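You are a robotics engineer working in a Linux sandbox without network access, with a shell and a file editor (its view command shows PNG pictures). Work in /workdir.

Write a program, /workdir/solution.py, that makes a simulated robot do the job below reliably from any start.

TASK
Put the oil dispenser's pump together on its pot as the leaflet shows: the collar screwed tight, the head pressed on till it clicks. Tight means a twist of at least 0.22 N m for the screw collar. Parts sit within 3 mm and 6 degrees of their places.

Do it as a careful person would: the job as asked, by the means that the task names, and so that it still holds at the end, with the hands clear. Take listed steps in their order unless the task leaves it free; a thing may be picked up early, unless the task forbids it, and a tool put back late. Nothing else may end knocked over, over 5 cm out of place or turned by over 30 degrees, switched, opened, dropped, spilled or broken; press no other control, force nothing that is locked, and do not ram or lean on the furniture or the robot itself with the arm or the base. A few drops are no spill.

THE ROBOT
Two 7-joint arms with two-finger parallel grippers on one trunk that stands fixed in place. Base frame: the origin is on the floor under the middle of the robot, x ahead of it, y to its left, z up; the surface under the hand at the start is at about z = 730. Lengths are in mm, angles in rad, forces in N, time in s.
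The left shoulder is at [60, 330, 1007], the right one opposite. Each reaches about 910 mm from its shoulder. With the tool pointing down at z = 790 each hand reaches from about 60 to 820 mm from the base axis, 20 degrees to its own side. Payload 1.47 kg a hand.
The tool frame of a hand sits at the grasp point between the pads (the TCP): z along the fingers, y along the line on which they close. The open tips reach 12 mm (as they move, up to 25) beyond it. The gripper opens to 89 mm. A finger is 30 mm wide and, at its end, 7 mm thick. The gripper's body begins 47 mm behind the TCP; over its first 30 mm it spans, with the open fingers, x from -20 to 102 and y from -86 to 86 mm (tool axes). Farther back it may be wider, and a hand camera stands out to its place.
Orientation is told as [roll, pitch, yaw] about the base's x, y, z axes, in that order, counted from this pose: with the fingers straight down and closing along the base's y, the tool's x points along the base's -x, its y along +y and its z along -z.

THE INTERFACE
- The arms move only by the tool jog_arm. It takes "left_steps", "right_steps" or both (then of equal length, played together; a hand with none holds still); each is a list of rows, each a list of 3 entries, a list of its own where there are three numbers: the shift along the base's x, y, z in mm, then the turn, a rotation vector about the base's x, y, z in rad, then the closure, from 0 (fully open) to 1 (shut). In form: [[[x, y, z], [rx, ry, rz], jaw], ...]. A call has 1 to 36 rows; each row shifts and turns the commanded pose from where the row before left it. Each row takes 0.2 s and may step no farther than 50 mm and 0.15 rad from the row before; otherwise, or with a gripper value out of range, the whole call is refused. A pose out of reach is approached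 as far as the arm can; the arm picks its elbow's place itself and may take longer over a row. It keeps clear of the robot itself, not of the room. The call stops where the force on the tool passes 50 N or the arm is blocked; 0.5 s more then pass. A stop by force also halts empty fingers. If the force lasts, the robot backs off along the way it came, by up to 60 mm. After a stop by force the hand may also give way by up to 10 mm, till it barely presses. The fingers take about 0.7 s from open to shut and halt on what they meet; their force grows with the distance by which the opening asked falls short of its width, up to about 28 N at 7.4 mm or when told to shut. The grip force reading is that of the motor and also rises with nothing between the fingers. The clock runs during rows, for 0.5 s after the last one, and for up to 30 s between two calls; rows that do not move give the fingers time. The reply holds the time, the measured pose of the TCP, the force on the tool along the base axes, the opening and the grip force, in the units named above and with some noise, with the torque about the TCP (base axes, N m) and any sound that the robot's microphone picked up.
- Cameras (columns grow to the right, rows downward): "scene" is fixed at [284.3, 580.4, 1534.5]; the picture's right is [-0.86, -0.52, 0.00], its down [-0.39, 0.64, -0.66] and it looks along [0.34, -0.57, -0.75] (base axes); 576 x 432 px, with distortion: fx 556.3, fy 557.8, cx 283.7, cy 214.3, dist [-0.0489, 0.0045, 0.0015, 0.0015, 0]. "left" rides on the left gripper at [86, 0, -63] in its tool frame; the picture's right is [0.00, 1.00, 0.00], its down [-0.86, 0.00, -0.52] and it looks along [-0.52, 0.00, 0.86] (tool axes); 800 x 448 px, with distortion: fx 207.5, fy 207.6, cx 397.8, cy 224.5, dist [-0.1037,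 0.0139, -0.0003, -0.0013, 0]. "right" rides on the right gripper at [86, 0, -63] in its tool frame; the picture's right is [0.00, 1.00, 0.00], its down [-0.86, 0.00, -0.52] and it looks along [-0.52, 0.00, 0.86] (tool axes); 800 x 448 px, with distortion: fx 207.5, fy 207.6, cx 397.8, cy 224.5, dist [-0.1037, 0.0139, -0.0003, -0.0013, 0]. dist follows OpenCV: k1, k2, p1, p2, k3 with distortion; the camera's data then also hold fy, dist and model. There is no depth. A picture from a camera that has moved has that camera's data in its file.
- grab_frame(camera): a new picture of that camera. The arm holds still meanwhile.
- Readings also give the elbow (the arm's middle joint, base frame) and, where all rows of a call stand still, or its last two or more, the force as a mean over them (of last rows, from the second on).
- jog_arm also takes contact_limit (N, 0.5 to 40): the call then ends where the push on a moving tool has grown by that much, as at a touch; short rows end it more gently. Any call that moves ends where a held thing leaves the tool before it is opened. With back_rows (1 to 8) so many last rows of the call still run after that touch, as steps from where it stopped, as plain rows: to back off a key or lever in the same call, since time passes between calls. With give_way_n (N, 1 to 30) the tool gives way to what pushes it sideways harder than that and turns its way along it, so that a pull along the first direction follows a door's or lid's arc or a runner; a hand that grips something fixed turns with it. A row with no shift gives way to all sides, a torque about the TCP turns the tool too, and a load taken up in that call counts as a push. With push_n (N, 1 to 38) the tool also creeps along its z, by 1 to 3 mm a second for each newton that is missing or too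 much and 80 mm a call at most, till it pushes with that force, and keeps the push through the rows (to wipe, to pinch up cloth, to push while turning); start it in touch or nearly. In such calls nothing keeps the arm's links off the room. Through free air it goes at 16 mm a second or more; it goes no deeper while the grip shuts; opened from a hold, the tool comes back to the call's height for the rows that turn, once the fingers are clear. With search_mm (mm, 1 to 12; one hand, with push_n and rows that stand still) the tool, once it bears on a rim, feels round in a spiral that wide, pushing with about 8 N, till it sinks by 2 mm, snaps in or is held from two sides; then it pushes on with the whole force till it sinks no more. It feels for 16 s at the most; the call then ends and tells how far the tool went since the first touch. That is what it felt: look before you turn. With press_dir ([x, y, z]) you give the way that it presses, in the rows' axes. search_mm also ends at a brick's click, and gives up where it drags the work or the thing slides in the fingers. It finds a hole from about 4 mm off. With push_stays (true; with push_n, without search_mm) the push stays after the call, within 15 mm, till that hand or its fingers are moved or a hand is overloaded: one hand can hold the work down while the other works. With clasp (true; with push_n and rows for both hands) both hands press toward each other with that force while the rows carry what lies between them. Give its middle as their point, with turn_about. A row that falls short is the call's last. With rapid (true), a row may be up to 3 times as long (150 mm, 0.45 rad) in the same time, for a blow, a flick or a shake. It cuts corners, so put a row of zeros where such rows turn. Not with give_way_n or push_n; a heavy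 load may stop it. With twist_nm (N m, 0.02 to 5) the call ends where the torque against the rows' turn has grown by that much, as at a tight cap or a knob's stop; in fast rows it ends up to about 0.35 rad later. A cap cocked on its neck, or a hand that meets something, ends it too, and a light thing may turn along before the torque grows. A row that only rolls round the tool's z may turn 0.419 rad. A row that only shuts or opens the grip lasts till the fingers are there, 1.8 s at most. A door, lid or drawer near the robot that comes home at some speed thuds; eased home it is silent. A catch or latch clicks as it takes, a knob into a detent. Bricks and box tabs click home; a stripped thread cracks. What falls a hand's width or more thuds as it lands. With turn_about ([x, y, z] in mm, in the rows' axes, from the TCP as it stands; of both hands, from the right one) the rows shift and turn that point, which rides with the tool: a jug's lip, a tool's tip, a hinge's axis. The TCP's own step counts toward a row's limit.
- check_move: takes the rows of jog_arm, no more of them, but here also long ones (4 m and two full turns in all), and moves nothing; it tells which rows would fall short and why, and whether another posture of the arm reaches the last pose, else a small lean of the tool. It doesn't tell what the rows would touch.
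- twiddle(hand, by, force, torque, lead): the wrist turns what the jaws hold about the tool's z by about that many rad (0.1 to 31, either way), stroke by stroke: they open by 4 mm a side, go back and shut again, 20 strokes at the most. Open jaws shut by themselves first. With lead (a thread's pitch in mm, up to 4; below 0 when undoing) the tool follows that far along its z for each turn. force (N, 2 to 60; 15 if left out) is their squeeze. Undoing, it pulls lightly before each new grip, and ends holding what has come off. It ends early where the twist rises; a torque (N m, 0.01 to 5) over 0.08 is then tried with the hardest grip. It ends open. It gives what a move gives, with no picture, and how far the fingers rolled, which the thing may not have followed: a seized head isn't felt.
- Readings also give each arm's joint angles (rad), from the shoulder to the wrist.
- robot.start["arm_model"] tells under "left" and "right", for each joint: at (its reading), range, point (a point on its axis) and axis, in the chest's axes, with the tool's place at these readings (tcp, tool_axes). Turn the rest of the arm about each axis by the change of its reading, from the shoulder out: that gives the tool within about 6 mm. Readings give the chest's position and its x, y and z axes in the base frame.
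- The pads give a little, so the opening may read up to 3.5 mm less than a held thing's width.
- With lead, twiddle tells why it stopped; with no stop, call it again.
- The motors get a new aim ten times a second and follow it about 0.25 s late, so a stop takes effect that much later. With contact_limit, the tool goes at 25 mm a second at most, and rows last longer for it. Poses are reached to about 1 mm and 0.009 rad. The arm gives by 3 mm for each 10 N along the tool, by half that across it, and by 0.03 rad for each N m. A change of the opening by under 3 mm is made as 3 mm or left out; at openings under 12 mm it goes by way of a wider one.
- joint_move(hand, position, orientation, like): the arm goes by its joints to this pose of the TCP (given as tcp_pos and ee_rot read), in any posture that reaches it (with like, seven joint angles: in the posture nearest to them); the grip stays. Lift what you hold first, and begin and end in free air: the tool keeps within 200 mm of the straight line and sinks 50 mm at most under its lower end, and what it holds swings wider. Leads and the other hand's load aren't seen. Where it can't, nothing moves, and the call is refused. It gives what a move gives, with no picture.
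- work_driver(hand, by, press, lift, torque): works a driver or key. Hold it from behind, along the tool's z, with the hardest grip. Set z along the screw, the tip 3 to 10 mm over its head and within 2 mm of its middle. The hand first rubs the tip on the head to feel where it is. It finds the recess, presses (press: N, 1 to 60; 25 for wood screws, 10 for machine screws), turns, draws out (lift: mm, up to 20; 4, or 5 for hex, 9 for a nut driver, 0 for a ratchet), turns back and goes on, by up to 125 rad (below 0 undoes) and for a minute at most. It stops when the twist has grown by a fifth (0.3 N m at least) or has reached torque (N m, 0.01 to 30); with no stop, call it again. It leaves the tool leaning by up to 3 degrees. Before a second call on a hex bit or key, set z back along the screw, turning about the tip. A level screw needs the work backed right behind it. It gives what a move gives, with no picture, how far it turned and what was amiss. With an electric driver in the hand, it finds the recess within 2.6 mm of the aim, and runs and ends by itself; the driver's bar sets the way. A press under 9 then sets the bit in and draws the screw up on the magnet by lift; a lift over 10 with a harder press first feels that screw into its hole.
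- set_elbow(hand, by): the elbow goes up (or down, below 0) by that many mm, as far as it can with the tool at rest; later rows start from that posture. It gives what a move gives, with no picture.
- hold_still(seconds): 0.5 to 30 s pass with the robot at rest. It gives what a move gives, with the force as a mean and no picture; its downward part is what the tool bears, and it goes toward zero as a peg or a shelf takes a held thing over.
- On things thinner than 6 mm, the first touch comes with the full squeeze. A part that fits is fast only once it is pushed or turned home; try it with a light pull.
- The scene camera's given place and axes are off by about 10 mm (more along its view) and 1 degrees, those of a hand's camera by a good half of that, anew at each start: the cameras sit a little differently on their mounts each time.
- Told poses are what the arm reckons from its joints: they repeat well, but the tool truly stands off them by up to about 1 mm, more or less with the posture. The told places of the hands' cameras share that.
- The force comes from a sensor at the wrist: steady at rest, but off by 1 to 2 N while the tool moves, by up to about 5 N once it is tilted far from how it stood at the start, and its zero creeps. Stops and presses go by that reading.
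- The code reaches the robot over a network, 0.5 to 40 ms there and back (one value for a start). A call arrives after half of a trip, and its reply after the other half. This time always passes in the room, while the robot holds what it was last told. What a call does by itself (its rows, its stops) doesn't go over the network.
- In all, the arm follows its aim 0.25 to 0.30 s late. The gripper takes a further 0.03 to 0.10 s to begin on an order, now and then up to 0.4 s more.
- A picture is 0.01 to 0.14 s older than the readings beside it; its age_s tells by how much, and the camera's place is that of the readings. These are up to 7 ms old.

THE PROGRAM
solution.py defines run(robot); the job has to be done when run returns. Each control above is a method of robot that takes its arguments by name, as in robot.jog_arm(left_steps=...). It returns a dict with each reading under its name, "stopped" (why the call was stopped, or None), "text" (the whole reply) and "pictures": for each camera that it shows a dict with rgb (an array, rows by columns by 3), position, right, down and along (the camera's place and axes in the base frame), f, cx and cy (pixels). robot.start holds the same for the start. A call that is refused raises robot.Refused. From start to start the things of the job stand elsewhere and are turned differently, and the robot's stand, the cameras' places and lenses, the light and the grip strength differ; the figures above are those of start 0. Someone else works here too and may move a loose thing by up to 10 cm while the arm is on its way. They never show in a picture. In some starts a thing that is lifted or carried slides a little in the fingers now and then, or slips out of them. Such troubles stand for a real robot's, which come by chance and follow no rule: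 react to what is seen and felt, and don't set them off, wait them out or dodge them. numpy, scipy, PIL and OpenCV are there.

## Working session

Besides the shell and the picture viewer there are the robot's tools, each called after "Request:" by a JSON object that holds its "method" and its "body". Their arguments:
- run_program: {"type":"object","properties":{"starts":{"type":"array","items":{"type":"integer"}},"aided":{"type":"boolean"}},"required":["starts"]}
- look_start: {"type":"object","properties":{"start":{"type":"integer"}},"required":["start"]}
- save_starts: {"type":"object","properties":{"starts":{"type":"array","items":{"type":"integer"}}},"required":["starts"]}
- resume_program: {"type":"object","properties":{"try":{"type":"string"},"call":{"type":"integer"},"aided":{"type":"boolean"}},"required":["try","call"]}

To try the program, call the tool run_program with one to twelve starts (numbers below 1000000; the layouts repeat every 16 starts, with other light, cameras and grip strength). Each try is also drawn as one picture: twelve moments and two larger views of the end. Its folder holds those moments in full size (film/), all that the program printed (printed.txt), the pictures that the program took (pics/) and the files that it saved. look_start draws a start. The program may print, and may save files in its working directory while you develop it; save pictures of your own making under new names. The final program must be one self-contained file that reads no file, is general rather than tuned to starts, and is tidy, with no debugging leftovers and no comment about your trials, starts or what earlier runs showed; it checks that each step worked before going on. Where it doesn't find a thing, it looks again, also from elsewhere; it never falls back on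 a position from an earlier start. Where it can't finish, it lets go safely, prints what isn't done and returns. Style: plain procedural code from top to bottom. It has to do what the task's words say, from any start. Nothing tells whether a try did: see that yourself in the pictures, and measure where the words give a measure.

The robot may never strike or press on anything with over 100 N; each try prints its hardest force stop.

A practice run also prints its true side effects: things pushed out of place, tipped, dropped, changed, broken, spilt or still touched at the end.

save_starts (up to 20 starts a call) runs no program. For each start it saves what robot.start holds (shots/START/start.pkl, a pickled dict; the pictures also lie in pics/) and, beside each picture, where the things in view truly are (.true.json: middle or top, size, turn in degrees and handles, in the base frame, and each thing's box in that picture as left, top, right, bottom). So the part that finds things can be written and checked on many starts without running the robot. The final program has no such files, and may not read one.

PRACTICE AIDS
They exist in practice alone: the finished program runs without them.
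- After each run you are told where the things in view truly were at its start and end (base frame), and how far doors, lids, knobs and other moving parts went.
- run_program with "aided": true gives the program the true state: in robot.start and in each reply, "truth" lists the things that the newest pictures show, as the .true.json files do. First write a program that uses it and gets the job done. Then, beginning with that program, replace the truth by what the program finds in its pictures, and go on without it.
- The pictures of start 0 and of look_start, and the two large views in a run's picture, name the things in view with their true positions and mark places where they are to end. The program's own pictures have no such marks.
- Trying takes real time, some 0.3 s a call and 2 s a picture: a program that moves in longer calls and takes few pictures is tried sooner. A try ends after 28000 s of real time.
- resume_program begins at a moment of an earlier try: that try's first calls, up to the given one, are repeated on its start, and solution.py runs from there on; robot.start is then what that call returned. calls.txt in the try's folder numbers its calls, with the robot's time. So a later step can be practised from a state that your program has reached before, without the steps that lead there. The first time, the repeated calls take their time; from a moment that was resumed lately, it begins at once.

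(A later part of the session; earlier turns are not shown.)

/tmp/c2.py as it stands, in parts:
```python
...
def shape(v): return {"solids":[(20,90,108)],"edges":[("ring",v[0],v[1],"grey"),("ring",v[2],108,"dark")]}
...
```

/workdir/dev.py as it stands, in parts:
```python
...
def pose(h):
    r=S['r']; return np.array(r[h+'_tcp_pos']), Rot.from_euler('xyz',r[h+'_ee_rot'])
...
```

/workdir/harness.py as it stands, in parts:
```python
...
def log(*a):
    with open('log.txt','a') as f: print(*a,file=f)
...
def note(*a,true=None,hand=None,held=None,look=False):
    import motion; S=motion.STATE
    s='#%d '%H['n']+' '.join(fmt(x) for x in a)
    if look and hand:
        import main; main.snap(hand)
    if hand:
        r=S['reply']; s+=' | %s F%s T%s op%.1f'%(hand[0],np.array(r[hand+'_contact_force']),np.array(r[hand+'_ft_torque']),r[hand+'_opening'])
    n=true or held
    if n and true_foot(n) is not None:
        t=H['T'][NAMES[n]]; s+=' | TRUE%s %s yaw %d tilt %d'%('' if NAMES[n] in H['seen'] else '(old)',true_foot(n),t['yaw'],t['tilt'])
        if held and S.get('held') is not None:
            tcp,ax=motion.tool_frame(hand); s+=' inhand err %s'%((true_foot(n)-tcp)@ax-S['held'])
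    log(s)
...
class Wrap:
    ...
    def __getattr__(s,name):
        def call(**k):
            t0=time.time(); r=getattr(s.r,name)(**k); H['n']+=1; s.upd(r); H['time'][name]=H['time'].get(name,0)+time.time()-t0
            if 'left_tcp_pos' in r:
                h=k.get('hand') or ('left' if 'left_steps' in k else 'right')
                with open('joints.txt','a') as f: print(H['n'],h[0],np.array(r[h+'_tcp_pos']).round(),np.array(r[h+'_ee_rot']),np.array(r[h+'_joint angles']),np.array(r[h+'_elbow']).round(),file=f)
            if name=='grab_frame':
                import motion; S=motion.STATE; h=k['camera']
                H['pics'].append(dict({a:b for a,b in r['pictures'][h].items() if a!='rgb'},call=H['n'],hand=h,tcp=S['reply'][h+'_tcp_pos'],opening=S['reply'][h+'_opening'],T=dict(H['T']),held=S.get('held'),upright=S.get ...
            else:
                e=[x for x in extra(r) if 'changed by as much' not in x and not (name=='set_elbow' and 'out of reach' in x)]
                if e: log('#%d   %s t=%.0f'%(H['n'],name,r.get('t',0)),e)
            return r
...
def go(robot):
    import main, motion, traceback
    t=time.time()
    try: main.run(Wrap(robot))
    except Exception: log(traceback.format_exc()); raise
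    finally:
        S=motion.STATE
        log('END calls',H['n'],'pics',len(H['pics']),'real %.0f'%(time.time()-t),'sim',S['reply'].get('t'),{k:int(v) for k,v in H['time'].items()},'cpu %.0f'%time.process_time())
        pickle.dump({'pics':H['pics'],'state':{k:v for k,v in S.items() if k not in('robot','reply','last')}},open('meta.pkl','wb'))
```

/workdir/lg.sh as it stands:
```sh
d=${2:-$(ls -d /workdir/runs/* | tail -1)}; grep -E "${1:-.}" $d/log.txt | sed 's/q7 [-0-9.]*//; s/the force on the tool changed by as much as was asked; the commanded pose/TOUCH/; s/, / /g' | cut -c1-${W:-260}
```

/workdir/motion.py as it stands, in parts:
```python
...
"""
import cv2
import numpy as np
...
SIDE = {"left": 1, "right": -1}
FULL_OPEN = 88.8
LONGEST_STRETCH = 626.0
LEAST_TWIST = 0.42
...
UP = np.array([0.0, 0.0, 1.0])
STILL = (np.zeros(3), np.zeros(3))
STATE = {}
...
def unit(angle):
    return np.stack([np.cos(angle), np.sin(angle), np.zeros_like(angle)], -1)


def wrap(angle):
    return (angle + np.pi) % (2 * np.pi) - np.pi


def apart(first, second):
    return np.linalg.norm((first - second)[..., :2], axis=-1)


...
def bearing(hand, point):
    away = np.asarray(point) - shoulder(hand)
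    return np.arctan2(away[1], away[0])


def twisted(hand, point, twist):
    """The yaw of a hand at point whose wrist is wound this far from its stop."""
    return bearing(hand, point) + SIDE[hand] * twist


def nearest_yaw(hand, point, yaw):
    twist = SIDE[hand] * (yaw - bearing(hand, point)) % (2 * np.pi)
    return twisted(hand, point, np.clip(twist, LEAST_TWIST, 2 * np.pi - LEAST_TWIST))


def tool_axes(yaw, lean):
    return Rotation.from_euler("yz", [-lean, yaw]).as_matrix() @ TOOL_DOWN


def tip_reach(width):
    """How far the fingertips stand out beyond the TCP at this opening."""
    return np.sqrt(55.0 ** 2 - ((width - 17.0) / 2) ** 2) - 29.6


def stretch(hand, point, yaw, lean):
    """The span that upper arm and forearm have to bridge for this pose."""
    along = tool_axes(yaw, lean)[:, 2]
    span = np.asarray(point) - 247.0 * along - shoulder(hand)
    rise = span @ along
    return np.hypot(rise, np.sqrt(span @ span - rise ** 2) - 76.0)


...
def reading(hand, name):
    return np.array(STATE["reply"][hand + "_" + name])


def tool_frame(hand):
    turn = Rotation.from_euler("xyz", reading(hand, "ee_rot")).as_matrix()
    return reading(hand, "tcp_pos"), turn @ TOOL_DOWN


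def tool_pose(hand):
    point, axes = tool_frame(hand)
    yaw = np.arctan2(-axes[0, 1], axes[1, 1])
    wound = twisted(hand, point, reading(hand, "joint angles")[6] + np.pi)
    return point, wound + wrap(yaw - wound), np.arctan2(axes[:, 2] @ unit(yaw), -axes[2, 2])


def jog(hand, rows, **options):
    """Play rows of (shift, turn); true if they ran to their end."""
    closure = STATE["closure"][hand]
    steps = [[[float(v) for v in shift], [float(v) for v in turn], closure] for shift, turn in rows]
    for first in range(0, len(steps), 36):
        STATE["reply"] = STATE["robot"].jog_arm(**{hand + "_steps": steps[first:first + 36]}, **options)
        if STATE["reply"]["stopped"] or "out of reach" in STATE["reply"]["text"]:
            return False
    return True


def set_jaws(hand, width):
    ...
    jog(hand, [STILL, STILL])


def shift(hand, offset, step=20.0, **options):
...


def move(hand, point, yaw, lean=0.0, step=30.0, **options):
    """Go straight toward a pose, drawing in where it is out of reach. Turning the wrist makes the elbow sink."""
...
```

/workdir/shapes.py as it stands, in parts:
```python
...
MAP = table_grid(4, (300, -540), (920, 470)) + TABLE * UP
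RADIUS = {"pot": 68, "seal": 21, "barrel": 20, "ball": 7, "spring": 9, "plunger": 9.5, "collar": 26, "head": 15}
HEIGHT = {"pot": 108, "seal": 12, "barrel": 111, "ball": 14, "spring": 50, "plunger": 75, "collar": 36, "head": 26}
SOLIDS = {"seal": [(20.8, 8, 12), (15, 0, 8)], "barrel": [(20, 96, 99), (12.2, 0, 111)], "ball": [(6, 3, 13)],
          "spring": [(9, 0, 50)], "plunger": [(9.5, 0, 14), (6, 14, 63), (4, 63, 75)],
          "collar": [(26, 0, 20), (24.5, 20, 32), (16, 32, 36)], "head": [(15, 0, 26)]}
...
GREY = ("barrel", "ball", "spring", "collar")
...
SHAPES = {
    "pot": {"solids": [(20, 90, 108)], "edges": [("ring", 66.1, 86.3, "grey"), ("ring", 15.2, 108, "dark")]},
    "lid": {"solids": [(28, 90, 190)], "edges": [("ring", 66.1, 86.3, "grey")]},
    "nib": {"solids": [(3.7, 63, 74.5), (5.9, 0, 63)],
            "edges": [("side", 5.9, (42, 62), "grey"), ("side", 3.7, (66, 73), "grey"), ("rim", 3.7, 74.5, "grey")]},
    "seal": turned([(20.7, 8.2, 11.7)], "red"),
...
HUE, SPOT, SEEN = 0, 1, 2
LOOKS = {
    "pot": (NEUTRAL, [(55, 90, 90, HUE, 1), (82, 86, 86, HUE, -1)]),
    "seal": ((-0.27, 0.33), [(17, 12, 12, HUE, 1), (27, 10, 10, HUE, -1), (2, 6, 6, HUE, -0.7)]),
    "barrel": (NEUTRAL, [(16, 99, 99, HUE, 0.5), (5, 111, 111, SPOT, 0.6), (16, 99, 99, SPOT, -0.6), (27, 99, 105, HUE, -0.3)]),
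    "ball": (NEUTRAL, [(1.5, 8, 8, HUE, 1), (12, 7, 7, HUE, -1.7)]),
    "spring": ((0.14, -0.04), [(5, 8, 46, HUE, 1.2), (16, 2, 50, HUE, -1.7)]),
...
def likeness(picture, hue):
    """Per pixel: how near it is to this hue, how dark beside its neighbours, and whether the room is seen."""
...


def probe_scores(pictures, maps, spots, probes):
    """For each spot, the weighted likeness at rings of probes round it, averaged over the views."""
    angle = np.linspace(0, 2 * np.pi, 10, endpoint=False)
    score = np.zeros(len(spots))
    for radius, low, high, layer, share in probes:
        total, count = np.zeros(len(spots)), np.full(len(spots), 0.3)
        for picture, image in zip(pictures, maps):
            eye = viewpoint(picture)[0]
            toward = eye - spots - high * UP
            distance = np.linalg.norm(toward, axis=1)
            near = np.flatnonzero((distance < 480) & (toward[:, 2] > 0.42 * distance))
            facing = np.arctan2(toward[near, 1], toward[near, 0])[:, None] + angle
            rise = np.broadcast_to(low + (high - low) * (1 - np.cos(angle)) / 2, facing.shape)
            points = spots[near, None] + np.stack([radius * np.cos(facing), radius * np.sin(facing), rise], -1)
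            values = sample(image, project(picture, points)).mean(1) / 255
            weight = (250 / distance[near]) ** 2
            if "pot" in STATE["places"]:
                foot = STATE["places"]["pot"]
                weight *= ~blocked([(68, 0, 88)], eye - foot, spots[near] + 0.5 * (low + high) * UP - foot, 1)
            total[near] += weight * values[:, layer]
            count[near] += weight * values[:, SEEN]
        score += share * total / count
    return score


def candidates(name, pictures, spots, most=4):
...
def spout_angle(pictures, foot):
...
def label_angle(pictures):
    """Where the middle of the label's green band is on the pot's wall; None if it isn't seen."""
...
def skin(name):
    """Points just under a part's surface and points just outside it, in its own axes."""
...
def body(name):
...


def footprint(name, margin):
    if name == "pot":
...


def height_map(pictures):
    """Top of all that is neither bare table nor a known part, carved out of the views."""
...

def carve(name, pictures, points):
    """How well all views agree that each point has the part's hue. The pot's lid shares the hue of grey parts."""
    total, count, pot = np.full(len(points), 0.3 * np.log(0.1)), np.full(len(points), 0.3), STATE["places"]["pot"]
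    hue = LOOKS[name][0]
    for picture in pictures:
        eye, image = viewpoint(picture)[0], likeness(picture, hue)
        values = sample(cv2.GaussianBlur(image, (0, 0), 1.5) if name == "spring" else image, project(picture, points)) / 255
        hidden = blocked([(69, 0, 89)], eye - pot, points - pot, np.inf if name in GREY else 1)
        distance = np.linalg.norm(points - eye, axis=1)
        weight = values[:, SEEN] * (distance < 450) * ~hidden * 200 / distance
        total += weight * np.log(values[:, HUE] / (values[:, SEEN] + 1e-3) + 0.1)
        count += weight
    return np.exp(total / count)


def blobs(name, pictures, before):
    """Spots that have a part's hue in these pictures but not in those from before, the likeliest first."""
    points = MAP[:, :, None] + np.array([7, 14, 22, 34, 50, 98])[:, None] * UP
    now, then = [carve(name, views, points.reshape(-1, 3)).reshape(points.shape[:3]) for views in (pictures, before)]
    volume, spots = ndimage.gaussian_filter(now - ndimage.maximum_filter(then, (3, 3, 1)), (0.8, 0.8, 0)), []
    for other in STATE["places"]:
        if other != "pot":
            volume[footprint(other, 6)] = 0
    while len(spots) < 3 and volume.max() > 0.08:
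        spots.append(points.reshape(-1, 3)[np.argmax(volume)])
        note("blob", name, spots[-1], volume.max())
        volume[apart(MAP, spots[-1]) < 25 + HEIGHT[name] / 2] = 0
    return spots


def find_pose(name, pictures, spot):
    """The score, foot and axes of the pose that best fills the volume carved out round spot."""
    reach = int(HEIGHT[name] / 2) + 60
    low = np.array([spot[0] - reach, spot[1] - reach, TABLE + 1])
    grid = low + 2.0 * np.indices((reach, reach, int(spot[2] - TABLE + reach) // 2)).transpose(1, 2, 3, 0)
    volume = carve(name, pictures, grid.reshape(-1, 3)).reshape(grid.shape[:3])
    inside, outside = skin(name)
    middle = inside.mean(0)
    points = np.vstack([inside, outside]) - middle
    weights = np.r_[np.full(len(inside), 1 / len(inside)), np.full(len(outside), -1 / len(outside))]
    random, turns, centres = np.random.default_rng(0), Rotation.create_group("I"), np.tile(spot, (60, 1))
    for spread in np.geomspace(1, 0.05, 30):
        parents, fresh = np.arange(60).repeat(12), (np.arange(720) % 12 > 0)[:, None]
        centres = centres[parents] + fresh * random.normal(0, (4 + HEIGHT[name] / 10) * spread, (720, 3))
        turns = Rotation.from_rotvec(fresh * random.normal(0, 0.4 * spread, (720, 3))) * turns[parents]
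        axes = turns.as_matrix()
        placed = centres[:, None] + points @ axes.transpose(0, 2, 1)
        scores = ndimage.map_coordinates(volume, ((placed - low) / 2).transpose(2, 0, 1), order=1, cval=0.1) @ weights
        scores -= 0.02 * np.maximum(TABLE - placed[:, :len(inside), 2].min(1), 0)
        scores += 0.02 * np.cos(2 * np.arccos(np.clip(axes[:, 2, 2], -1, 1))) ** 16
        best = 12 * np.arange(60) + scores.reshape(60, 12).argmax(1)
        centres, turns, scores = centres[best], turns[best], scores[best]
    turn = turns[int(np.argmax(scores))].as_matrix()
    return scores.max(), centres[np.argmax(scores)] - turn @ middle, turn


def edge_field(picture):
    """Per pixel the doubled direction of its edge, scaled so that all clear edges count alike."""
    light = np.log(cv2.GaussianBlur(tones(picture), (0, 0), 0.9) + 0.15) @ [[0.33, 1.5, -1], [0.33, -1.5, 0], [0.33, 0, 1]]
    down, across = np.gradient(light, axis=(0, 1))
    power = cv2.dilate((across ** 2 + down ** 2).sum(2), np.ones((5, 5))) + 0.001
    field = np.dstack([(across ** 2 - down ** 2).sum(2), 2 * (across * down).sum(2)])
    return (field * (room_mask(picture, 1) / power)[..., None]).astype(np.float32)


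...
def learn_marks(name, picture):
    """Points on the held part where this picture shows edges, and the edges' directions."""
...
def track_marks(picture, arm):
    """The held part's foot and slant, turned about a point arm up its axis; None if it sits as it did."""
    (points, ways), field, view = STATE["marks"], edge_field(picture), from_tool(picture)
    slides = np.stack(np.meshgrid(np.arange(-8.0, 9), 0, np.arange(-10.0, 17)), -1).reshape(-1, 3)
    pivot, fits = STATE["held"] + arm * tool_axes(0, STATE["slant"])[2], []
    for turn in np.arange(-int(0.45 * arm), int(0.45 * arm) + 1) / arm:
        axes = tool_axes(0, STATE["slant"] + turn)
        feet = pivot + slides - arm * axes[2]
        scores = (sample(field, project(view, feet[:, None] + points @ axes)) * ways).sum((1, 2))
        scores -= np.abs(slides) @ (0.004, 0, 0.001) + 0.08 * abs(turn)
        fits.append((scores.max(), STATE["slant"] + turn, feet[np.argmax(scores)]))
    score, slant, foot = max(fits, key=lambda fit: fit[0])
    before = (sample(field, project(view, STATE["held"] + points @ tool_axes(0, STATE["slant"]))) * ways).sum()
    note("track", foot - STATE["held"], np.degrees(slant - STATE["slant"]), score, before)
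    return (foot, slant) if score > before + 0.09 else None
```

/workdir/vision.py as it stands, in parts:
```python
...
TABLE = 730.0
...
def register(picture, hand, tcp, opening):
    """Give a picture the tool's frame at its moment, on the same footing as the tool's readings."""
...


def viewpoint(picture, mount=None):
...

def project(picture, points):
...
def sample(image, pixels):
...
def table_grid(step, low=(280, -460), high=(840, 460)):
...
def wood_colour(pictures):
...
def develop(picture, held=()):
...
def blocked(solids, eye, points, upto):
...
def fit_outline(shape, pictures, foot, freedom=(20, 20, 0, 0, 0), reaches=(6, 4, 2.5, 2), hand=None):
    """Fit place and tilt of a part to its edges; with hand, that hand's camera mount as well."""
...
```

```bash
cd /workdir && W=190 ./lg.sh "." runs/023_start39 | grep -v -E "find |mapped|carried|lifted|measure|peck" | tail -75
```

```text
#35   MOVED dispenser pot [554.0 -95.0 784.0] -> [520.0 -134.0 784.0] tilt 0
#47 calibrated right [ 523.12 -128.83  730.53] 0.41 (0.03 0.31 0.18 0.12 0.61 0.29 0.08 0.10) [-2.25  5.36  1.13  0.01 -0.02  0.  ] | TRUE [ 520. -134.  730.] yaw -99 tilt 0
#98 calibrated right [ 519.24 -133.67  729.68] 0.90 (0.80 0.69 0.74 0.83 0.75 0.77 0.70 0.82) [-0.6   2.07  2.95 -0.01  0.01 -0.  ] | TRUE [ 520. -134.  730.] yaw -99 tilt 0
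#121 calibrated left [ 519.56 -133.3   729.65] 0.91 (0.82 0.75 0.75 0.85 0.88 0.63 0.77 0.85) [ -1.6   -1.09 -11.32  -0.    -0.    -0.  ] | TRUE [ 520. -134.  730.] yaw -99 tilt 0
#121 plan seal (14.92 right -0.51 0.00 62.70 439.85)
#140 gripped seal [ 0.14 -0.   30.37] | r F[0.2 0.2 0.3] T[-0.02  0.03  0.  ] op41.8 | TRUE [ 483. -369.  730.] yaw 172 tilt 0 inhand err [-0.64  0.4  -0.07]
#151 pot [ 519.73 -133.95  729.62] (0.77 0.74 0.75) | TRUE [ 520. -134.  730.] yaw -99 tilt 0
#155 put seal True depth 107.0 | r F[0.5 0.5 0.5] T[-0.07  0.06  0.01] op41.8 | TRUE [ 521. -135.  858.] yaw -166 tilt 0 inhand err [ -0.92  -1.07 -21.37]
#162 pot [ 519.82 -134.04  729.68] (0.74 0.75) | TRUE [ 520. -134.  730.] yaw -99 tilt 0
#162 inspect seal [  0.66   0.2  107.43] [-0.01  0.01  1.  ] support 0.83 | TRUE [ 521. -133.  837.] yaw -166 tilt 0
#168 pressed seal [-0.12 -0.46  0.01] | r F[ 0.2 -0.7  1.2] T[-0.02  0.1   0.01] op25.9
#174 pot [ 519.65 -133.82  729.6 ] (0.77 0.80) | TRUE [ 520. -134.  730.] yaw -99 tilt 0
#174 inspect seal [  0.63   0.05 100.42] [-0.02  0.01  1.  ] support 0.80 | TRUE [ 521. -133.  830.] yaw -166 tilt 0
#174 plan barrel (14.92 right 0.32 0.00 70.10 476.50)
#190 gripped barrel [ -0.11  -0.   125.85] | r F[0.3 0.3 0.1] T[-0.03  0.07  0.  ] op24.1 | TRUE [445.  22. 730.] yaw -174 tilt 1 inhand err [ 0.05  0.12 -0.05]
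#200 pot [ 519.71 -134.44  729.49] (0.79 0.78 0.80) | TRUE [ 520. -134.  730.] yaw -99 tilt 0
#206 put barrel True depth 23.4 | r F[0.6 0.3 0.6] T[-0.05  0.06 -0.01] op23.8 | TRUE [ 519. -134.  855.] yaw 159 tilt 0 inhand err [   1.28   -0.34 -101.95]
#213 pot [ 519.65 -134.03  729.56] (0.73 0.77) | TRUE [ 520. -134.  730.] yaw -99 tilt 0
#213 inspect barrel [ 0.09 -0.21 17.26] [-0.    0.01  1.  ] support 0.31 | TRUE [ 520. -133.  747.] yaw 159 tilt 0
#213 plan ball (11.78 right -0.66 0.00 10.15 444.50)
#227 gripped ball [ 0.21 -0.   26.62] | r F[0.3 0.3 0. ] T[-0.05  0.04 -0.01] op14.0 | TRUE [444. -74. 730.] yaw -67 tilt 0 inhand err [ 2.33  1.1  -0.34]
#238 pot [ 519.71 -133.96  729.49] (0.82 0.77 0.76) | TRUE [ 520. -134.  730.] yaw -99 tilt 0
#238 barrel [-0.    0.37 17.29] support 0.39
#242 put ball True depth 127.4 | r F[ 0.6  0.3 -0.2] T[-0.05  0.08  0.  ] op14.0 | TRUE [ 517. -134.  879.] yaw -36 tilt 0 inhand err [  2.27  -0.47 -21.93]
#248 peer ball | TRUE [ 521. -134.  750.] yaw -56 tilt 46
#248 plan spring (14.39 right -1.28 0.00 23.64 585.68)
#259 gripped spring [-0.05 -0.   64.76] | r F[0.4 0.5 0.3] T[-0.07  0.05  0.  ] op18.4 | TRUE [663. -75. 730.] yaw 69 tilt 1 inhand err [-0.29  0.24 -0.46]
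#271 pot [ 519.71 -134.34  729.3 ] (0.80 0.76 0.76) | TRUE [ 520. -134.  730.] yaw -99 tilt 0
#271 barrel [ 0.61  0.02 17.41] support 0.40
#276 put spring True depth 92.3 | r F[0.4 0.3 0.1] T[-0.06  0.05  0.  ] op18.4 | TRUE [ 520. -134.  878.] yaw 135 tilt 1 inhand err [  0.28   0.05 -56.06]
#284 peer spring | TRUE [ 520. -134.  776.] yaw 126 tilt 0
#284 plan plunger (13.97 right 0.18 0.00 31.46 605.75)
#297 gripped plunger [ 0.6  -0.   77.91] | r F[0.  0.4 0.5] T[-0.07 -0.01 -0.01] op11.9 | TRUE [613.  50. 736.] yaw -94 tilt 0 inhand err [-0.44  0.24 -0.31]
#303   MOVED pump plunger [613.0 51.0 824.0] -> [578.0 -13.0 744.0] tilt 106
#302 LOST plunger | r F[0.3 0.2 0.3] T[-0.04  0.02 -0.01] op0.0 | TRUE [578. -13. 724.] yaw 41 tilt 106
END calls 436 pics 142 real 1028 sim 576.7 {'jog_arm': 708 'set_elbow': 29 'grab_frame': 253} cpu 42
```

```bash
cd /workdir && grep -h " inspect " runs/02[123]_*/log.txt | python -c "
import sys,re,collections
D=collections.defaultdict(list)
for l in sys.stdin:
    n=l.split()[2]; v=[float(x) for x in re.findall(r'-?\d+\.\d*',l)]
    D[n].append('%.1f/%.1f(%d) s%.2f'%((v[0]**2+v[1]**2)**.5,v[2],v[9]-730,v[6]))
for n in D: print(n,' | '.join(D[n]))
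"; grep -h -E " (label|spout) " runs/02[123]_*/log.txt | sed 's/| TRUE.*yaw/ true/; s/tilt.*//; s/#[0-9]* //' | paste -s -d'|' | cut -c1-900; grep -h "twiddle t" runs/02[123]_*/log.txt | cut -c1-260 | head -8; grep -h -E "left the|leaves|slip" runs/02[134]_*/log.txt | cut -c1-260 | head -3
```

```text
seal 0.6/106.9(107) s0.85 | 0.5/100.1(100) s0.81 | 0.8/105.7(107) s0.83 | 1.0/99.5(100) s0.85 | 7.7/104.3(79) s0.11 | 7.6/98.9(83) s0.15 | 1.3/106.3(107) s0.80 | 0.7/100.0(100) s0.79 | 0.7/107.4(107) s0.83 | 0.6/100.4(100) s0.80 | 1.1/107.4(107) s0.85 | 0.8/101.1(100) s0.84 | 0.3/106.5(106) s0.83 | 0.6/100.2(100) s0.84 | 0.8/105.0(105) s0.82 | 0.6/100.2(100) s0.84 | 0.9/107.0(107) s0.86 | 0.8/100.7(100) s0.85 | 0.5/106.7(107) s0.82 | 0.7/100.3(100) s0.81 | 0.6/107.5(107) s0.84 | 0.5/100.6(100) s0.80 | 0.3/106.9(107) s0.85 | 0.8/100.7(100) s0.84 | 0.4/106.8(107) s0.86 | 1.0/100.1(100) s0.84 | 0.8/106.2(106) s0.84 | 0.6/100.2(100) s0.83 | 0.7/107.1(107) s0.86 | 0.8/100.5(100) s0.86
barrel 0.4/16.4(17) s0.32 | 0.2/16.1(17) s0.36 | 0.7/13.1(13) s0.39 | 0.7/16.5(17) s0.36 | 0.2/17.3(17) s0.31 | 0.8/18.6(17) s0.45 | 0.7/18.0(17) s0.34 | 0.9/17.7(17) s0.32 | 0.7/18.2(17) s0.42 | 0.6/18.0(17) s0.31 | 0.9/16.9(17) s0.31 | 0.7/17.2(17) s0.42 | 0.5/16.9(17) s0.44 | 0.9/17.8(17) s0.41 | 0.7/17.4(17) s0.32
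plunger 0.6/94.8(96) s0.61 | 0.6/94.6(96) s0.63 | 2.0/95.8(96) s0.58 | 0.5/96.6(96) s0.41 | 0.8/95.9(96) s0.42 | 0.3/96.2(96) s0.33 | 0.4/95.8(96) s0.52 | 0.6/96.3(96) s0.54 | 0.2/96.0(96) s0.47 | 0.8/96.2(96) s0.43
collar 0.3/104.9(105) s0.67 | 0.2/95.9(96) s0.66 | 0.4/95.9(96) s0.65 | 0.5/104.2(105) s0.67 | 0.6/94.8(96) s0.72 | 0.7/94.7(96) s0.71 | 0.3/104.9(105) s0.75 | 0.3/95.8(96) s0.76 | 0.3/95.7(96) s0.75 | 0.1/96.4(96) s0.80 | 0.2/96.0(96) s0.76 | 0.2/96.5(96) s0.78 | 0.2/96.1(96) s0.75 | 0.3/96.0(96) s0.70 | 0.2/96.3(96) s0.76
head 0.6/156.3(160) s0.43 | 0.1/158.0(160) s0.48 | 0.4/160.2(161) s0.49 | 0.5/160.2(159) s0.57 | 0.1/159.7(159) s0.50 | 0.6/160.0(160) s0.54 | 0.5/159.5(159) s0.47 | 0.6/159.9(160) s0.60
label None 5.30|spout 5.75 None  true 60 |label 3.11 4.18|spout 3.13 3.11  true -91 |label 4.76 2.48|label 0.24 6.21|spout 2.99 0.24  true 104 |label 3.23 5.00|label 3.30 4.57|label 6.00  true 6 |label 6.00  true 6 |spout 6.91  true 7 |label -93.00  true -93 |label -93.00  true -93 |spout -93.61  true -93 |label -82.00  true -81 |label -82.00  true -81 |spout -82.90  true -82 |label -98.00  true -98 |label -89.00  true -89 |label -89.00  true -89 |spout -85.26  true -84 |label -84.00  true -83 |label -84.00  true -83 |spout -83.42  true -83 
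#452   twiddle t=691 ['fingers rolled: 6.999', 'strokes: 4']
#454   twiddle t=719 ['fingers rolled: 6.999', 'strokes: 4']
#456   twiddle t=753 ['fingers rolled: 4.608', 'strokes: 4', 'stopped: the twist at the wrist rose to the torque asked for']
#385   twiddle t=569 ['fingers rolled: 6.999', 'strokes: 4']
#387   twiddle t=598 ['fingers rolled: 6.999', 'strokes: 4']
#389   twiddle t=625 ['fingers rolled: 4.171', 'strokes: 4', 'stopped: the twist at the wrist rose to the torque asked for']
#344   twiddle t=542 ['fingers rolled: 6.999', 'strokes: 4']
#346   twiddle t=571 ['fingers rolled: 6.999', 'strokes: 4']
#302   jog_arm t=416 ['stopped in row 8 (right hand): the held thing left the tool; the commanded pose is now the measured one']
#393   jog_arm t=685 ['stopped in row 6 (right hand): the held thing left the tool; the commanded pose is now the measured one']
#95   jog_arm t=132 ['heard: thud', 'stopped in row 6 (right hand): the held thing left the tool; the commanded pose is now the measured one']
```

```bash
cd /workdir && for s in 023_start40 023_start42 023_start43 023_start44 023_start45; do grep -c "The pump is together" runs/$s/printed.txt; done; W=150 ./lg.sh "." runs/023_start42 | grep -v -E "find |mapped|carried|lifted|measure" | tail -52
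```

```text
1
0
0
0
1
#50 calibrated right [623.47 -52.35 730.13] 0.86 (0.83 0.81 0.69 0.82 0.76 0.65 0.73 0.86) [-3.66  2.55 11.04 -0.01  0.   -0.  ] | TRUE [623. -53. 730
#74 calibrated left [623.3  -52.48 729.67] 0.88 (0.83 0.73 0.77 0.86 0.79 0.75 0.72 0.84) [ 9.69 -3.2  -6.   -0.   -0.   -0.01] | TRUE [623. -53. 730.
#74 plan seal (14.92 right 0.22 0.00 25.76 564.79)
#88 gripped seal [ 0.54  0.   30.43] | r F[-0.1  0.   0.1] T[ 0.   -0.02  0.  ] op40.8 | TRUE [479. -18. 730.] yaw 0 tilt 0 inhand err [ 0.15 -0.3   0
#99 pot [623.42 -52.45 729.99] (0.77 0.72 0.72) | TRUE [623. -53. 730.] yaw -81 tilt 0
#103 peck depth 104.5 [ 0.36 -0.53  0.  ] | r F[ 0.  -0.4  0.5] T[ 0.09 -0.06 -0.01] op40.8
#103 put seal True depth 104.5 | r F[ 0.  -0.4  0.5] T[ 0.09 -0.06 -0.01] op40.8 | TRUE [624. -53. 858.] yaw -17 tilt 0 inhand err [ -0.39  -0.01 -23.
#110 pot [623.27 -52.75 729.88] (0.71 0.72) | TRUE [623. -53. 730.] yaw -81 tilt 0
#110 inspect seal [  0.75  -0.28 105.  ] [-0.01  0.02  1.  ] support 0.82 | TRUE [624. -53. 835.] yaw -17 tilt 0
#114 pressed seal [ 0.03  0.35 -0.1 ] | r F[-0.2 -0.7  1.3] T[0.04 0.03 0.01] op25.9
#120 pot [623.38 -52.32 729.87] (0.75 0.73) | TRUE [623. -53. 730.] yaw -81 tilt 0
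#120 inspect seal [  0.61  -0.06 100.18] [-0.01  0.01  1.  ] support 0.84 | TRUE [624. -53. 830.] yaw -17 tilt 0
#120 plan barrel (14.70 right -0.16 0.00 32.47 593.63)
#132 gripped barrel [ -0.57   0.   126.27] | r F[ 0.3 -0.2  0.2] T[0.03 0.03 0.  ] op24.5 | TRUE [ 622. -181.  730.] yaw 51 tilt 0 inhand err [-0.18 -
#142 pot [623.68 -52.61 729.87] (0.73 0.77 0.78) | TRUE [623. -53. 730.] yaw -81 tilt 0
#146 peck depth 98.8 [0.3  0.83 0.  ] | r F[0.6 0.2 0.2] T[0.11 0.02 0.  ] op24.5
#149 peck depth 90.0 [0.13 0.29 0.  ] | r F[ 0.1 -0.4 -0.7] T[0.06 0.   0.  ] op24.5
#151 put barrel True depth 17.1 | r F[ 0.5 -0.2  0.4] T[0.05 0.04 0.  ] op24.5 | TRUE [624. -53. 862.] yaw 57 tilt 0 inhand err [   0.28   -0.88 -114.
#158 pot [623.48 -52.42 729.91] (0.77 0.77) | TRUE [623. -53. 730.] yaw -81 tilt 0
#158 inspect barrel [ 0.87  0.03 17.74] [-0.01  0.    1.  ] support 0.32 | TRUE [624. -52. 747.] yaw 57 tilt 0
#158 plan ball (14.92 right -0.38 0.00 55.51 568.35)
#199 plan ball (14.92 right -0.38 0.00 55.28 568.30)
#217 gripped ball [ 0.72  0.   27.02] | r F[-0.1 -0.4  0.3] T[ 0.05 -0.03  0.  ] op13.9 | TRUE [ 463. -315.  730.] yaw -143 tilt 2 inhand err [ 1.79 -
#228 pot [623.37 -52.56 729.82] (0.77 0.69 0.75) | TRUE [623. -53. 730.] yaw -81 tilt 0
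#228 barrel [ 0.02  0.1  17.35] support 0.37
#232 peck depth 126.8 [ 0.02 -0.44  0.  ] | r F[ 0.3 -0.5 -0.1] T[0.07 0.03 0.01] op13.9
#232 put ball True depth 126.8 | r F[ 0.3 -0.5 -0.1] T[0.07 0.03 0.01] op13.9 | TRUE [622. -52. 878.] yaw -125 tilt 2 inhand err [  1.45   0.95 -21.12
#240 peer ball | TRUE [624. -53. 752.] yaw -125 tilt 22
END calls 377 pics 122 real 951 sim 496.5 {'jog_arm': 704 'grab_frame': 153 'set_elbow': 31} cpu 48
```

```bash
cd /workdir && for d in runs/02[0-4]_*; do python - $d <<'E'
import sys,re
d=sys.argv[1]
try: L=open(d+'/log.txt').read().split('\n')
except: sys.exit()
last=''
for l in L:
    if ' plan ' in l or 'calibrated' in l or 'SURVEY' in l: last=' '.join(l.split()[1:3])
    if 'MOVED' in l:
        v=[float(x) for x in re.findall(r'-?\d+\.\d*',l)]
        if abs(v[2]-v[5])<1 and l.strip().endswith(('tilt 0','tilt 1','tilt 2')): print(d[5:],'after:',last,'|',' '.join(l.split()[:4]),v[:2],'%.0f mm'%((v[0]-v[3])**2+(v[1]-v[4])**2)**.5)
E
done; for d in runs/02[0-3]_*; do grep -h -i -E "moved by|someone|colleague" $d/printed.txt | cut -c1-200; done | head
```

```text
021_start33 after:  | #43 MOVED dispenser pot [553.0, -107.0] 64 mm
023_start39 after:  | #35 MOVED dispenser pot [554.0, -95.0] 52 mm
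023_start41 after: plan head | #444 MOVED pump head [786.0, -363.0] 92 mm
023_start53 after: plan collar | #323 MOVED screw collar [410.0, -222.0] 100 mm
024_start41 after: plan collar | #141 MOVED screw collar [460.0, 31.0] 72 mm
```

```bash
cd /workdir && grep -h -o -E "heard: [a-z ,]*" runs/0*/log.txt | sort | uniq -c; grep -h -B3 -A1 "heard: snap" runs/023_start40/log.txt | cut -c1-170; grep -h "tighten" runs/023_start40/log.txt | cut -c1-100 | tail -8; grep -h -E "stopped" runs/02*/log.txt | sed 's/^#[0-9]* *//; s/t=[0-9]*//; s/row [0-9]*//; s/left\|right/X/g; s/[0-9.]\+/N/g' | cut -c1-200 | sort | uniq -c | sort -rn | head
```

```text
      1 heard: pop
     11 heard: snap
     39 heard: thud
#416 press head depth 165.7 | r F[-0.6 -1.   8.8] T[0.08 0.11 0.  ] op30.0
#417 press head depth 165.2 | r F[-1.7 -1.2 12. ] T[0.07 0.13 0.  ] op30.0
#418 press head depth 164.5 | r F[-2.8 -1.9 15.8] T[0.02 0.17 0.01] op30.0
#419   jog_arm t=674 ['heard: snap']
#419 press head depth 160.1 | r F[-2.9 -1.7 14.5] T[ 0.    0.11 -0.01] op30.0
#353 tighten 0.17 | l F[-10.5   4.1  23.3] T[0.02 0.25 0.19] op51.3
#354 tighten 0.27 | l F[-11.2   4.2  24.9] T[-0.07  0.26  0.29] op51.3
#355 tighten 0.32 | l F[-10.4   3.5  23. ] T[-0.08  0.21  0.34] op51.3
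#356 tighten 0.44 | l F[-9.9  2.5 24.9] T[0.   0.27 0.46] op51.3
     10 twiddle  ['fingers rolled: N', 'strokes: N', 'stopped: the twist at the wrist rose to the torque asked for']
      2 jog_arm  ['stopped in  (X hand): the held thing X the tool; the commanded pose is now the measured one']
      2 jog_arm  ['heard: thud', 'stopped in  (X hand): the held thing X the tool; the commanded pose is now the measured one']
```

```bash
cd /workdir && python - <<'E'
s=open('shapes.py').read()
a=s.index('def carve('); b=s.index('def blobs(')
s=s[:a]+'''def carve(name, pictures, points):
    """How well all views agree that each point has the part's hue. The pot's lid shares the hue of grey parts."""
    images = [likeness(picture, LOOKS[name][0]) for picture in pictures]
    images = [cv2.GaussianBlur(image, (0, 0), 1.5) if name == "spring" else image for image in images]
    pot, agreement = STATE["places"]["pot"], []
    for piece in np.array_split(points.reshape(-1, 3), 12):
        total, count = 0.3 * np.log(0.1), 0.3
        for picture, image in zip(pictures, images):
            eye, values = viewpoint(picture)[0], sample(image, project(picture, piece)) / 255
            hidden = blocked([(69, 0, 89)], eye - pot, piece - pot, np.inf if name in GREY else 1)
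            distance = np.linalg.norm(piece - eye, axis=1)
            weight = values[:, SEEN] * (distance < 450) * ~hidden * 200 / distance
            total, count = total + weight * np.log(values[:, HUE] / (values[:, SEEN] + 1e-3) + 0.1), count + weight
        agreement.append(np.exp(total / count))
    return np.concatenate(agreement).reshape(points.shape[:-1])


'''+s[b:]
s=s.replace('''carve(name, views, points.reshape(-1, 3)).reshape(points.shape[:3]) for views''','''carve(name, views, points) for views''')
a=s.index('def find_pose('); b=s.index('def edge_field(')
s=s[:a]+'''def find_pose(name, pictures, spot, known):
    """The score, foot and axes of the pose that best fills what the views carve out above the known heights."""
    reach = int(HEIGHT[name] / 2) + 60
    low = np.array([spot[0] - reach, spot[1] - reach, TABLE + 1])
    grid = low + 2.0 * np.indices((reach, reach, int(spot[2] - TABLE + reach) // 2), np.float32).transpose(1, 2, 3, 0)
    known = ndimage.map_coordinates(known, (grid[:, :, 0] - MAP[0, 0]).transpose(2, 0, 1)[:2] / 4, order=0)
    volume = carve(name, pictures, grid) * np.where(grid[..., 2] < TABLE + known[..., None], 0.3, 1)
    inside, outside = skin(name)
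    middle = inside.mean(0)
    points = np.vstack([inside, outside]) - middle
    weights = np.r_[np.full(len(inside), 1 / len(inside)), np.full(len(outside), -1 / len(outside))]
    random, turns, centres = np.random.default_rng(0), Rotation.create_group("I"), np.tile(spot, (60, 1))
    parents, fresh = np.arange(60).repeat(12), (np.arange(720) % 12 > 0)[:, None]
    for widest in (1, 0.4):
        for spread in np.geomspace(widest, 0.05, 25):
            centres = centres[parents] + fresh * random.normal(0, (4 + HEIGHT[name] / 10) * spread, (720, 3))
            turns = Rotation.from_rotvec(fresh * random.normal(0, 0.4 * spread, (720, 3))) * turns[parents]
            axes = turns.as_matrix()
            placed = centres[:, None] + points @ axes.transpose(0, 2, 1)
            scores = ndimage.map_coordinates(volume, ((placed - low) / 2).transpose(2, 0, 1), order=1, cval=0.1) @ weights
            scores -= 0.02 * np.maximum(TABLE - placed[:, :len(inside), 2].min(1), 0)
            scores += 0.02 * np.cos(2 * np.arccos(np.clip(axes[:, 2, 2], -1, 1))) ** 16
            fittest = 12 * np.arange(60) + scores.reshape(60, 12).argmax(1)
            centres, turns, scores = centres[fittest], turns[fittest], scores[fittest]
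        best = int(np.argmax(scores))
        centre, turn = centres[best], turns[best]
        centres, turns = np.tile(centre, (60, 1)), turn * Rotation.from_rotvec(np.outer(np.arange(60), (np.pi / 2, 0, 0)))
    return scores[best], centre - turn.apply(middle), turn.as_matrix()


'''+s[b:]
s=s.replace('''    note("track", foot - STATE["held"], np.degrees(slant - STATE["slant"]), score, before)
''','''    note("track", foot - STATE["held"], np.degrees(slant - STATE["slant"]), score, before)
''')
open('shapes.py','w').write(s)
s=open('motion.py').read()
s=s.replace('''        if STATE["reply"]["stopped"] or "out of reach"''','''        STATE["snapped"] |= "snap" in STATE["reply"]["text"]
        if STATE["reply"]["stopped"] or "out of reach"''')
open('motion.py','w').write(s)
s=open('harness.py').read()
s=s.replace("upright=S.get('upright')","slant=S.get('slant'),places=dict(S['places']),turns=dict(S['turns'])").replace("('robot','reply','last')","('robot','reply','first')")
open('harness.py','w').write(s)
E
cat > main.py <<'E'
from shapes import *

# ---------------------------------------------------------------- looking

ORDER = ("seal", "barrel", "ball", "spring", "plunger", "collar", "head")
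WIDTH = {"seal": 41.4, "barrel": 24.4, "ball": 14, "spring": 18, "plunger": 12, "collar": 52, "head": 30}
GRIP = {"seal": 6.5, "barrel": 101, "ball": 1.5, "spring": 39, "plunger": 52, "collar": 8, "head": 5}
MOUTH = {"seal": 108, "barrel": 112, "ball": 128, "spring": 128, "plunger": 128, "collar": 171, "head": 171}
SEAT = {"seal": 100, "barrel": 17, "plunger": 96, "collar": 96, "head": 160}
TOP = {"seal": 120, "barrel": 128, "ball": 128, "spring": 128, "plunger": 171, "collar": 171, "head": 195}
STAND = {"plunger": 6.0}
CRUISE = 960.0
SURVEY = ((400, 300), (530, 300), (660, 300), (660, 100), (530, 100), (400, 100))
ROUND_POT = ((0.4, 960, -70, 60), (0.4, 900, -30, -50), (1.7, 900, -30, 0), (1.7, 980, -70, 40),
             (3.1, 980, -70, -50), (3.1, 900, -30, 0), (4.6, 900, -30, 0), (4.6, 980, -70, -40))


def snap(hand):
    picture = STATE["robot"].grab_frame(camera=hand)["pictures"][hand]
    return develop(register(picture, hand, reading(hand, "tcp_pos"), reading(hand, "opening")), held_bodies())


def held_bodies():
    if STATE["held"] is None:
        return []
    name = STATE["loose"][0]
    ring = (RADIUS[name] + 3) * unit(np.linspace(0, 2 * np.pi, 16))
    ends = np.vstack([ring + height * UP for height in (-3, HEIGHT[name] + 3)])
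    return [STATE["held"] + ends @ tool_axes(0, STATE["slant"])]


def at_height(point, height):
    return np.array([point[0], point[1], height], float)


def hand_for(point):
    return "left" if point[1] > 0 else "right"


def travel(hand, point, yaw, lean=0.0, height=CRUISE):
    """Go up to a clear height, across, and straight to point."""
    start, yaw0, lean0 = tool_pose(hand)
    legs = [(at_height(start, height), yaw0, lean0)] * int(start[2] < height - 3)
    legs += [(at_height(point, height), yaw, lean)] * int(point[2] < height - 3) + [(point, yaw, lean)]
    for leg in legs:
        if not move(hand, *leg) and STATE["reply"]["stopped"]:
            raise RuntimeError("the %s arm was stopped (%s)" % (hand, STATE["reply"]["stopped"]))


def park(hand):
    point = np.array([330.0, 380.0 * SIDE[hand], 1050.0])
    if np.linalg.norm(reading(hand, "tcp_pos") - point) > 20:
        travel(hand, point, twisted(hand, point, LEAST_TWIST))


def use(hand):
    park("left" if hand == "right" else "right")
    STATE["hand"] = hand


def survey(hand):
    use(hand)
    pictures = []
    for x, y in SURVEY:
        point = np.array([x, SIDE[hand] * y, 945.0])
        travel(hand, point, twisted(hand, point, max(0.25, -SIDE[hand] * bearing(hand, point))), height=945)
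        pictures.append(snap(hand))
    return pictures


def standing(name, pictures):
    """The two best matches on the table for an upright part, with their scores."""
    spots = table_grid(6 if name == "pot" else 3).reshape(-1, 3) + (TABLE + STAND.get(name, 0)) * UP
    if name != "pot":
        spots = spots[apart(spots, STATE["places"]["pot"]) > RADIUS["pot"]]
    found = candidates(name, pictures, spots, 2)
    note("find", name, found)
    return found


def find(name, pictures):
    return next((spot for spot, score in standing(name, pictures) if score > 0.5), None)


def best_near(name, pictures, foot, reach):
    """The best match for an upright part within reach of foot, and its score."""
    spots = foot + table_grid(1, (-reach, -reach), (reach + 1, reach + 1)).reshape(-1, 3)
    return (candidates(name, pictures, spots, 1) + [(foot, 0.0)])[0]


def support_in(shape, picture, foot):
    return fit_outline(shape, [picture], foot, freedom=np.zeros(5), reaches=(2,))[2]


def calibrate(hand, pot):
    """Learn how this hand's camera sits, and the table's level, from views all round the pot; None if it fails."""
    use(hand)
    pictures, toward = [], bearing(hand, pot)
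    for twist, height, outward, aside in ROUND_POT:
        point = at_height(pot + outward * unit(toward) + aside * unit(toward + np.pi / 2), height)
        travel(hand, point, twisted(hand, point, twist), height=900)
        pictures.append(snap(hand))
    pot, _, support = fit_outline(SHAPES["pot"], pictures, pot, freedom=(20, 20, 5, 0.005, 0.005),
                                  reaches=(30, 24, 16, 12, 8, 5, 3, 2, 2), hand=hand)
    each = [support_in(SHAPES["pot"], picture, pot) for picture in pictures]
    note("calibrated", hand, pot, support, each, STATE["mount"][hand], true="pot")
    if support > 0.7 and min(each) > 0.35:
        STATE["places"]["pot"], STATE["level"][hand] = pot, pot[2]
        return pictures
    STATE["mount"][hand] = np.zeros(6)
    return None


def note_standing(name, pictures, foot):
    near = sorted(pictures, key=lambda picture: np.linalg.norm(viewpoint(picture)[0] - foot))[:5]
    foot = fit_outline(SHAPES["lid" if name == "pot" else name], near, foot, reaches=(8, 5, 3, 2))[0]
    STATE["places"][name] = foot
    STATE["turns"][name] = Rotation.from_rotvec(UP * (spout_angle(pictures, foot) if name == "head" else 0)).as_matrix()
    note("mapped", name, foot, true=name)


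def map_parts(names, pictures):
    """Note where the pot and these parts stand; a part that isn't made out keeps the place it had."""
    for name in ["pot"] + names:
        foot = find(name, pictures)
        if foot is not None:
            note_standing(name, pictures, foot)
        elif name == "pot":
            raise RuntimeError("the pot was not found")


def get_to_know_table():
    for _ in range(4):
        pictures = []
        for hand in SIDE:
            views = survey(hand)
            STATE["wood"][hand] = wood_colour(views)
            pictures += [develop(picture) for picture in views]
        pot = find("pot", pictures)
        for hand in ("right", "left"):
            if pot is not None and hand not in STATE["level"]:
                pictures += calibrate(hand, pot) or []
                pot = STATE["places"]["pot"] if hand in STATE["level"] else None
        if pot is not None:
            map_parts(STATE["loose"], [develop(picture) for picture in pictures])
            STATE["heights"] = height_map(pictures)
            STATE["first"] = pictures[:2 * len(SURVEY)], STATE["heights"]
            return
    raise RuntimeError("the pot was not found")


def skyline(name, heights):
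    """A height map with the pot and all parts but this one added."""
    for other in STATE["places"]:
        if other != name:
            heights = np.maximum(heights, (88 if other == "pot" else body(other)[:, 2].max() - TABLE) * footprint(other, 2))
    return np.where(apart(MAP, STATE["places"]["pot"]) < (21 if name == "seal" else 28), MOUTH[name], heights)


def obstacles(name, centre):
    """Points on the sides and tops of all that stands round a part."""
    heights, distance = skyline(name, STATE["heights"]), apart(MAP, centre)
    edge = (ndimage.minimum_filter(heights, 3) < heights) & (distance < 240)
    points = [(MAP + (heights - drop)[..., None] * UP)[(edge | (distance < 60 - drop)) & (heights > drop)] for drop in (0, 30, 60, 90)]
    return np.vstack(points + [centre - 500 * UP])


def gripper_boxes(width):
    """The gripper as boxes that reach up without end: x from, x to, half width, lowest point (tool axes)."""
    half, tip = width / 2, tip_reach(width)
    return np.array([(-15, 15, half + 10, tip), (-17, 17, half + 28, tip - 30), (-17, 17, half + 42, tip - 45),
                     (-20, 45, 50, -47), (45, 104, 25, -45), (-45, 110, 90, -75)])


def clearance(points, tcp, axes, width):
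    x, y, z = ((points - tcp) @ axes).T[..., None]
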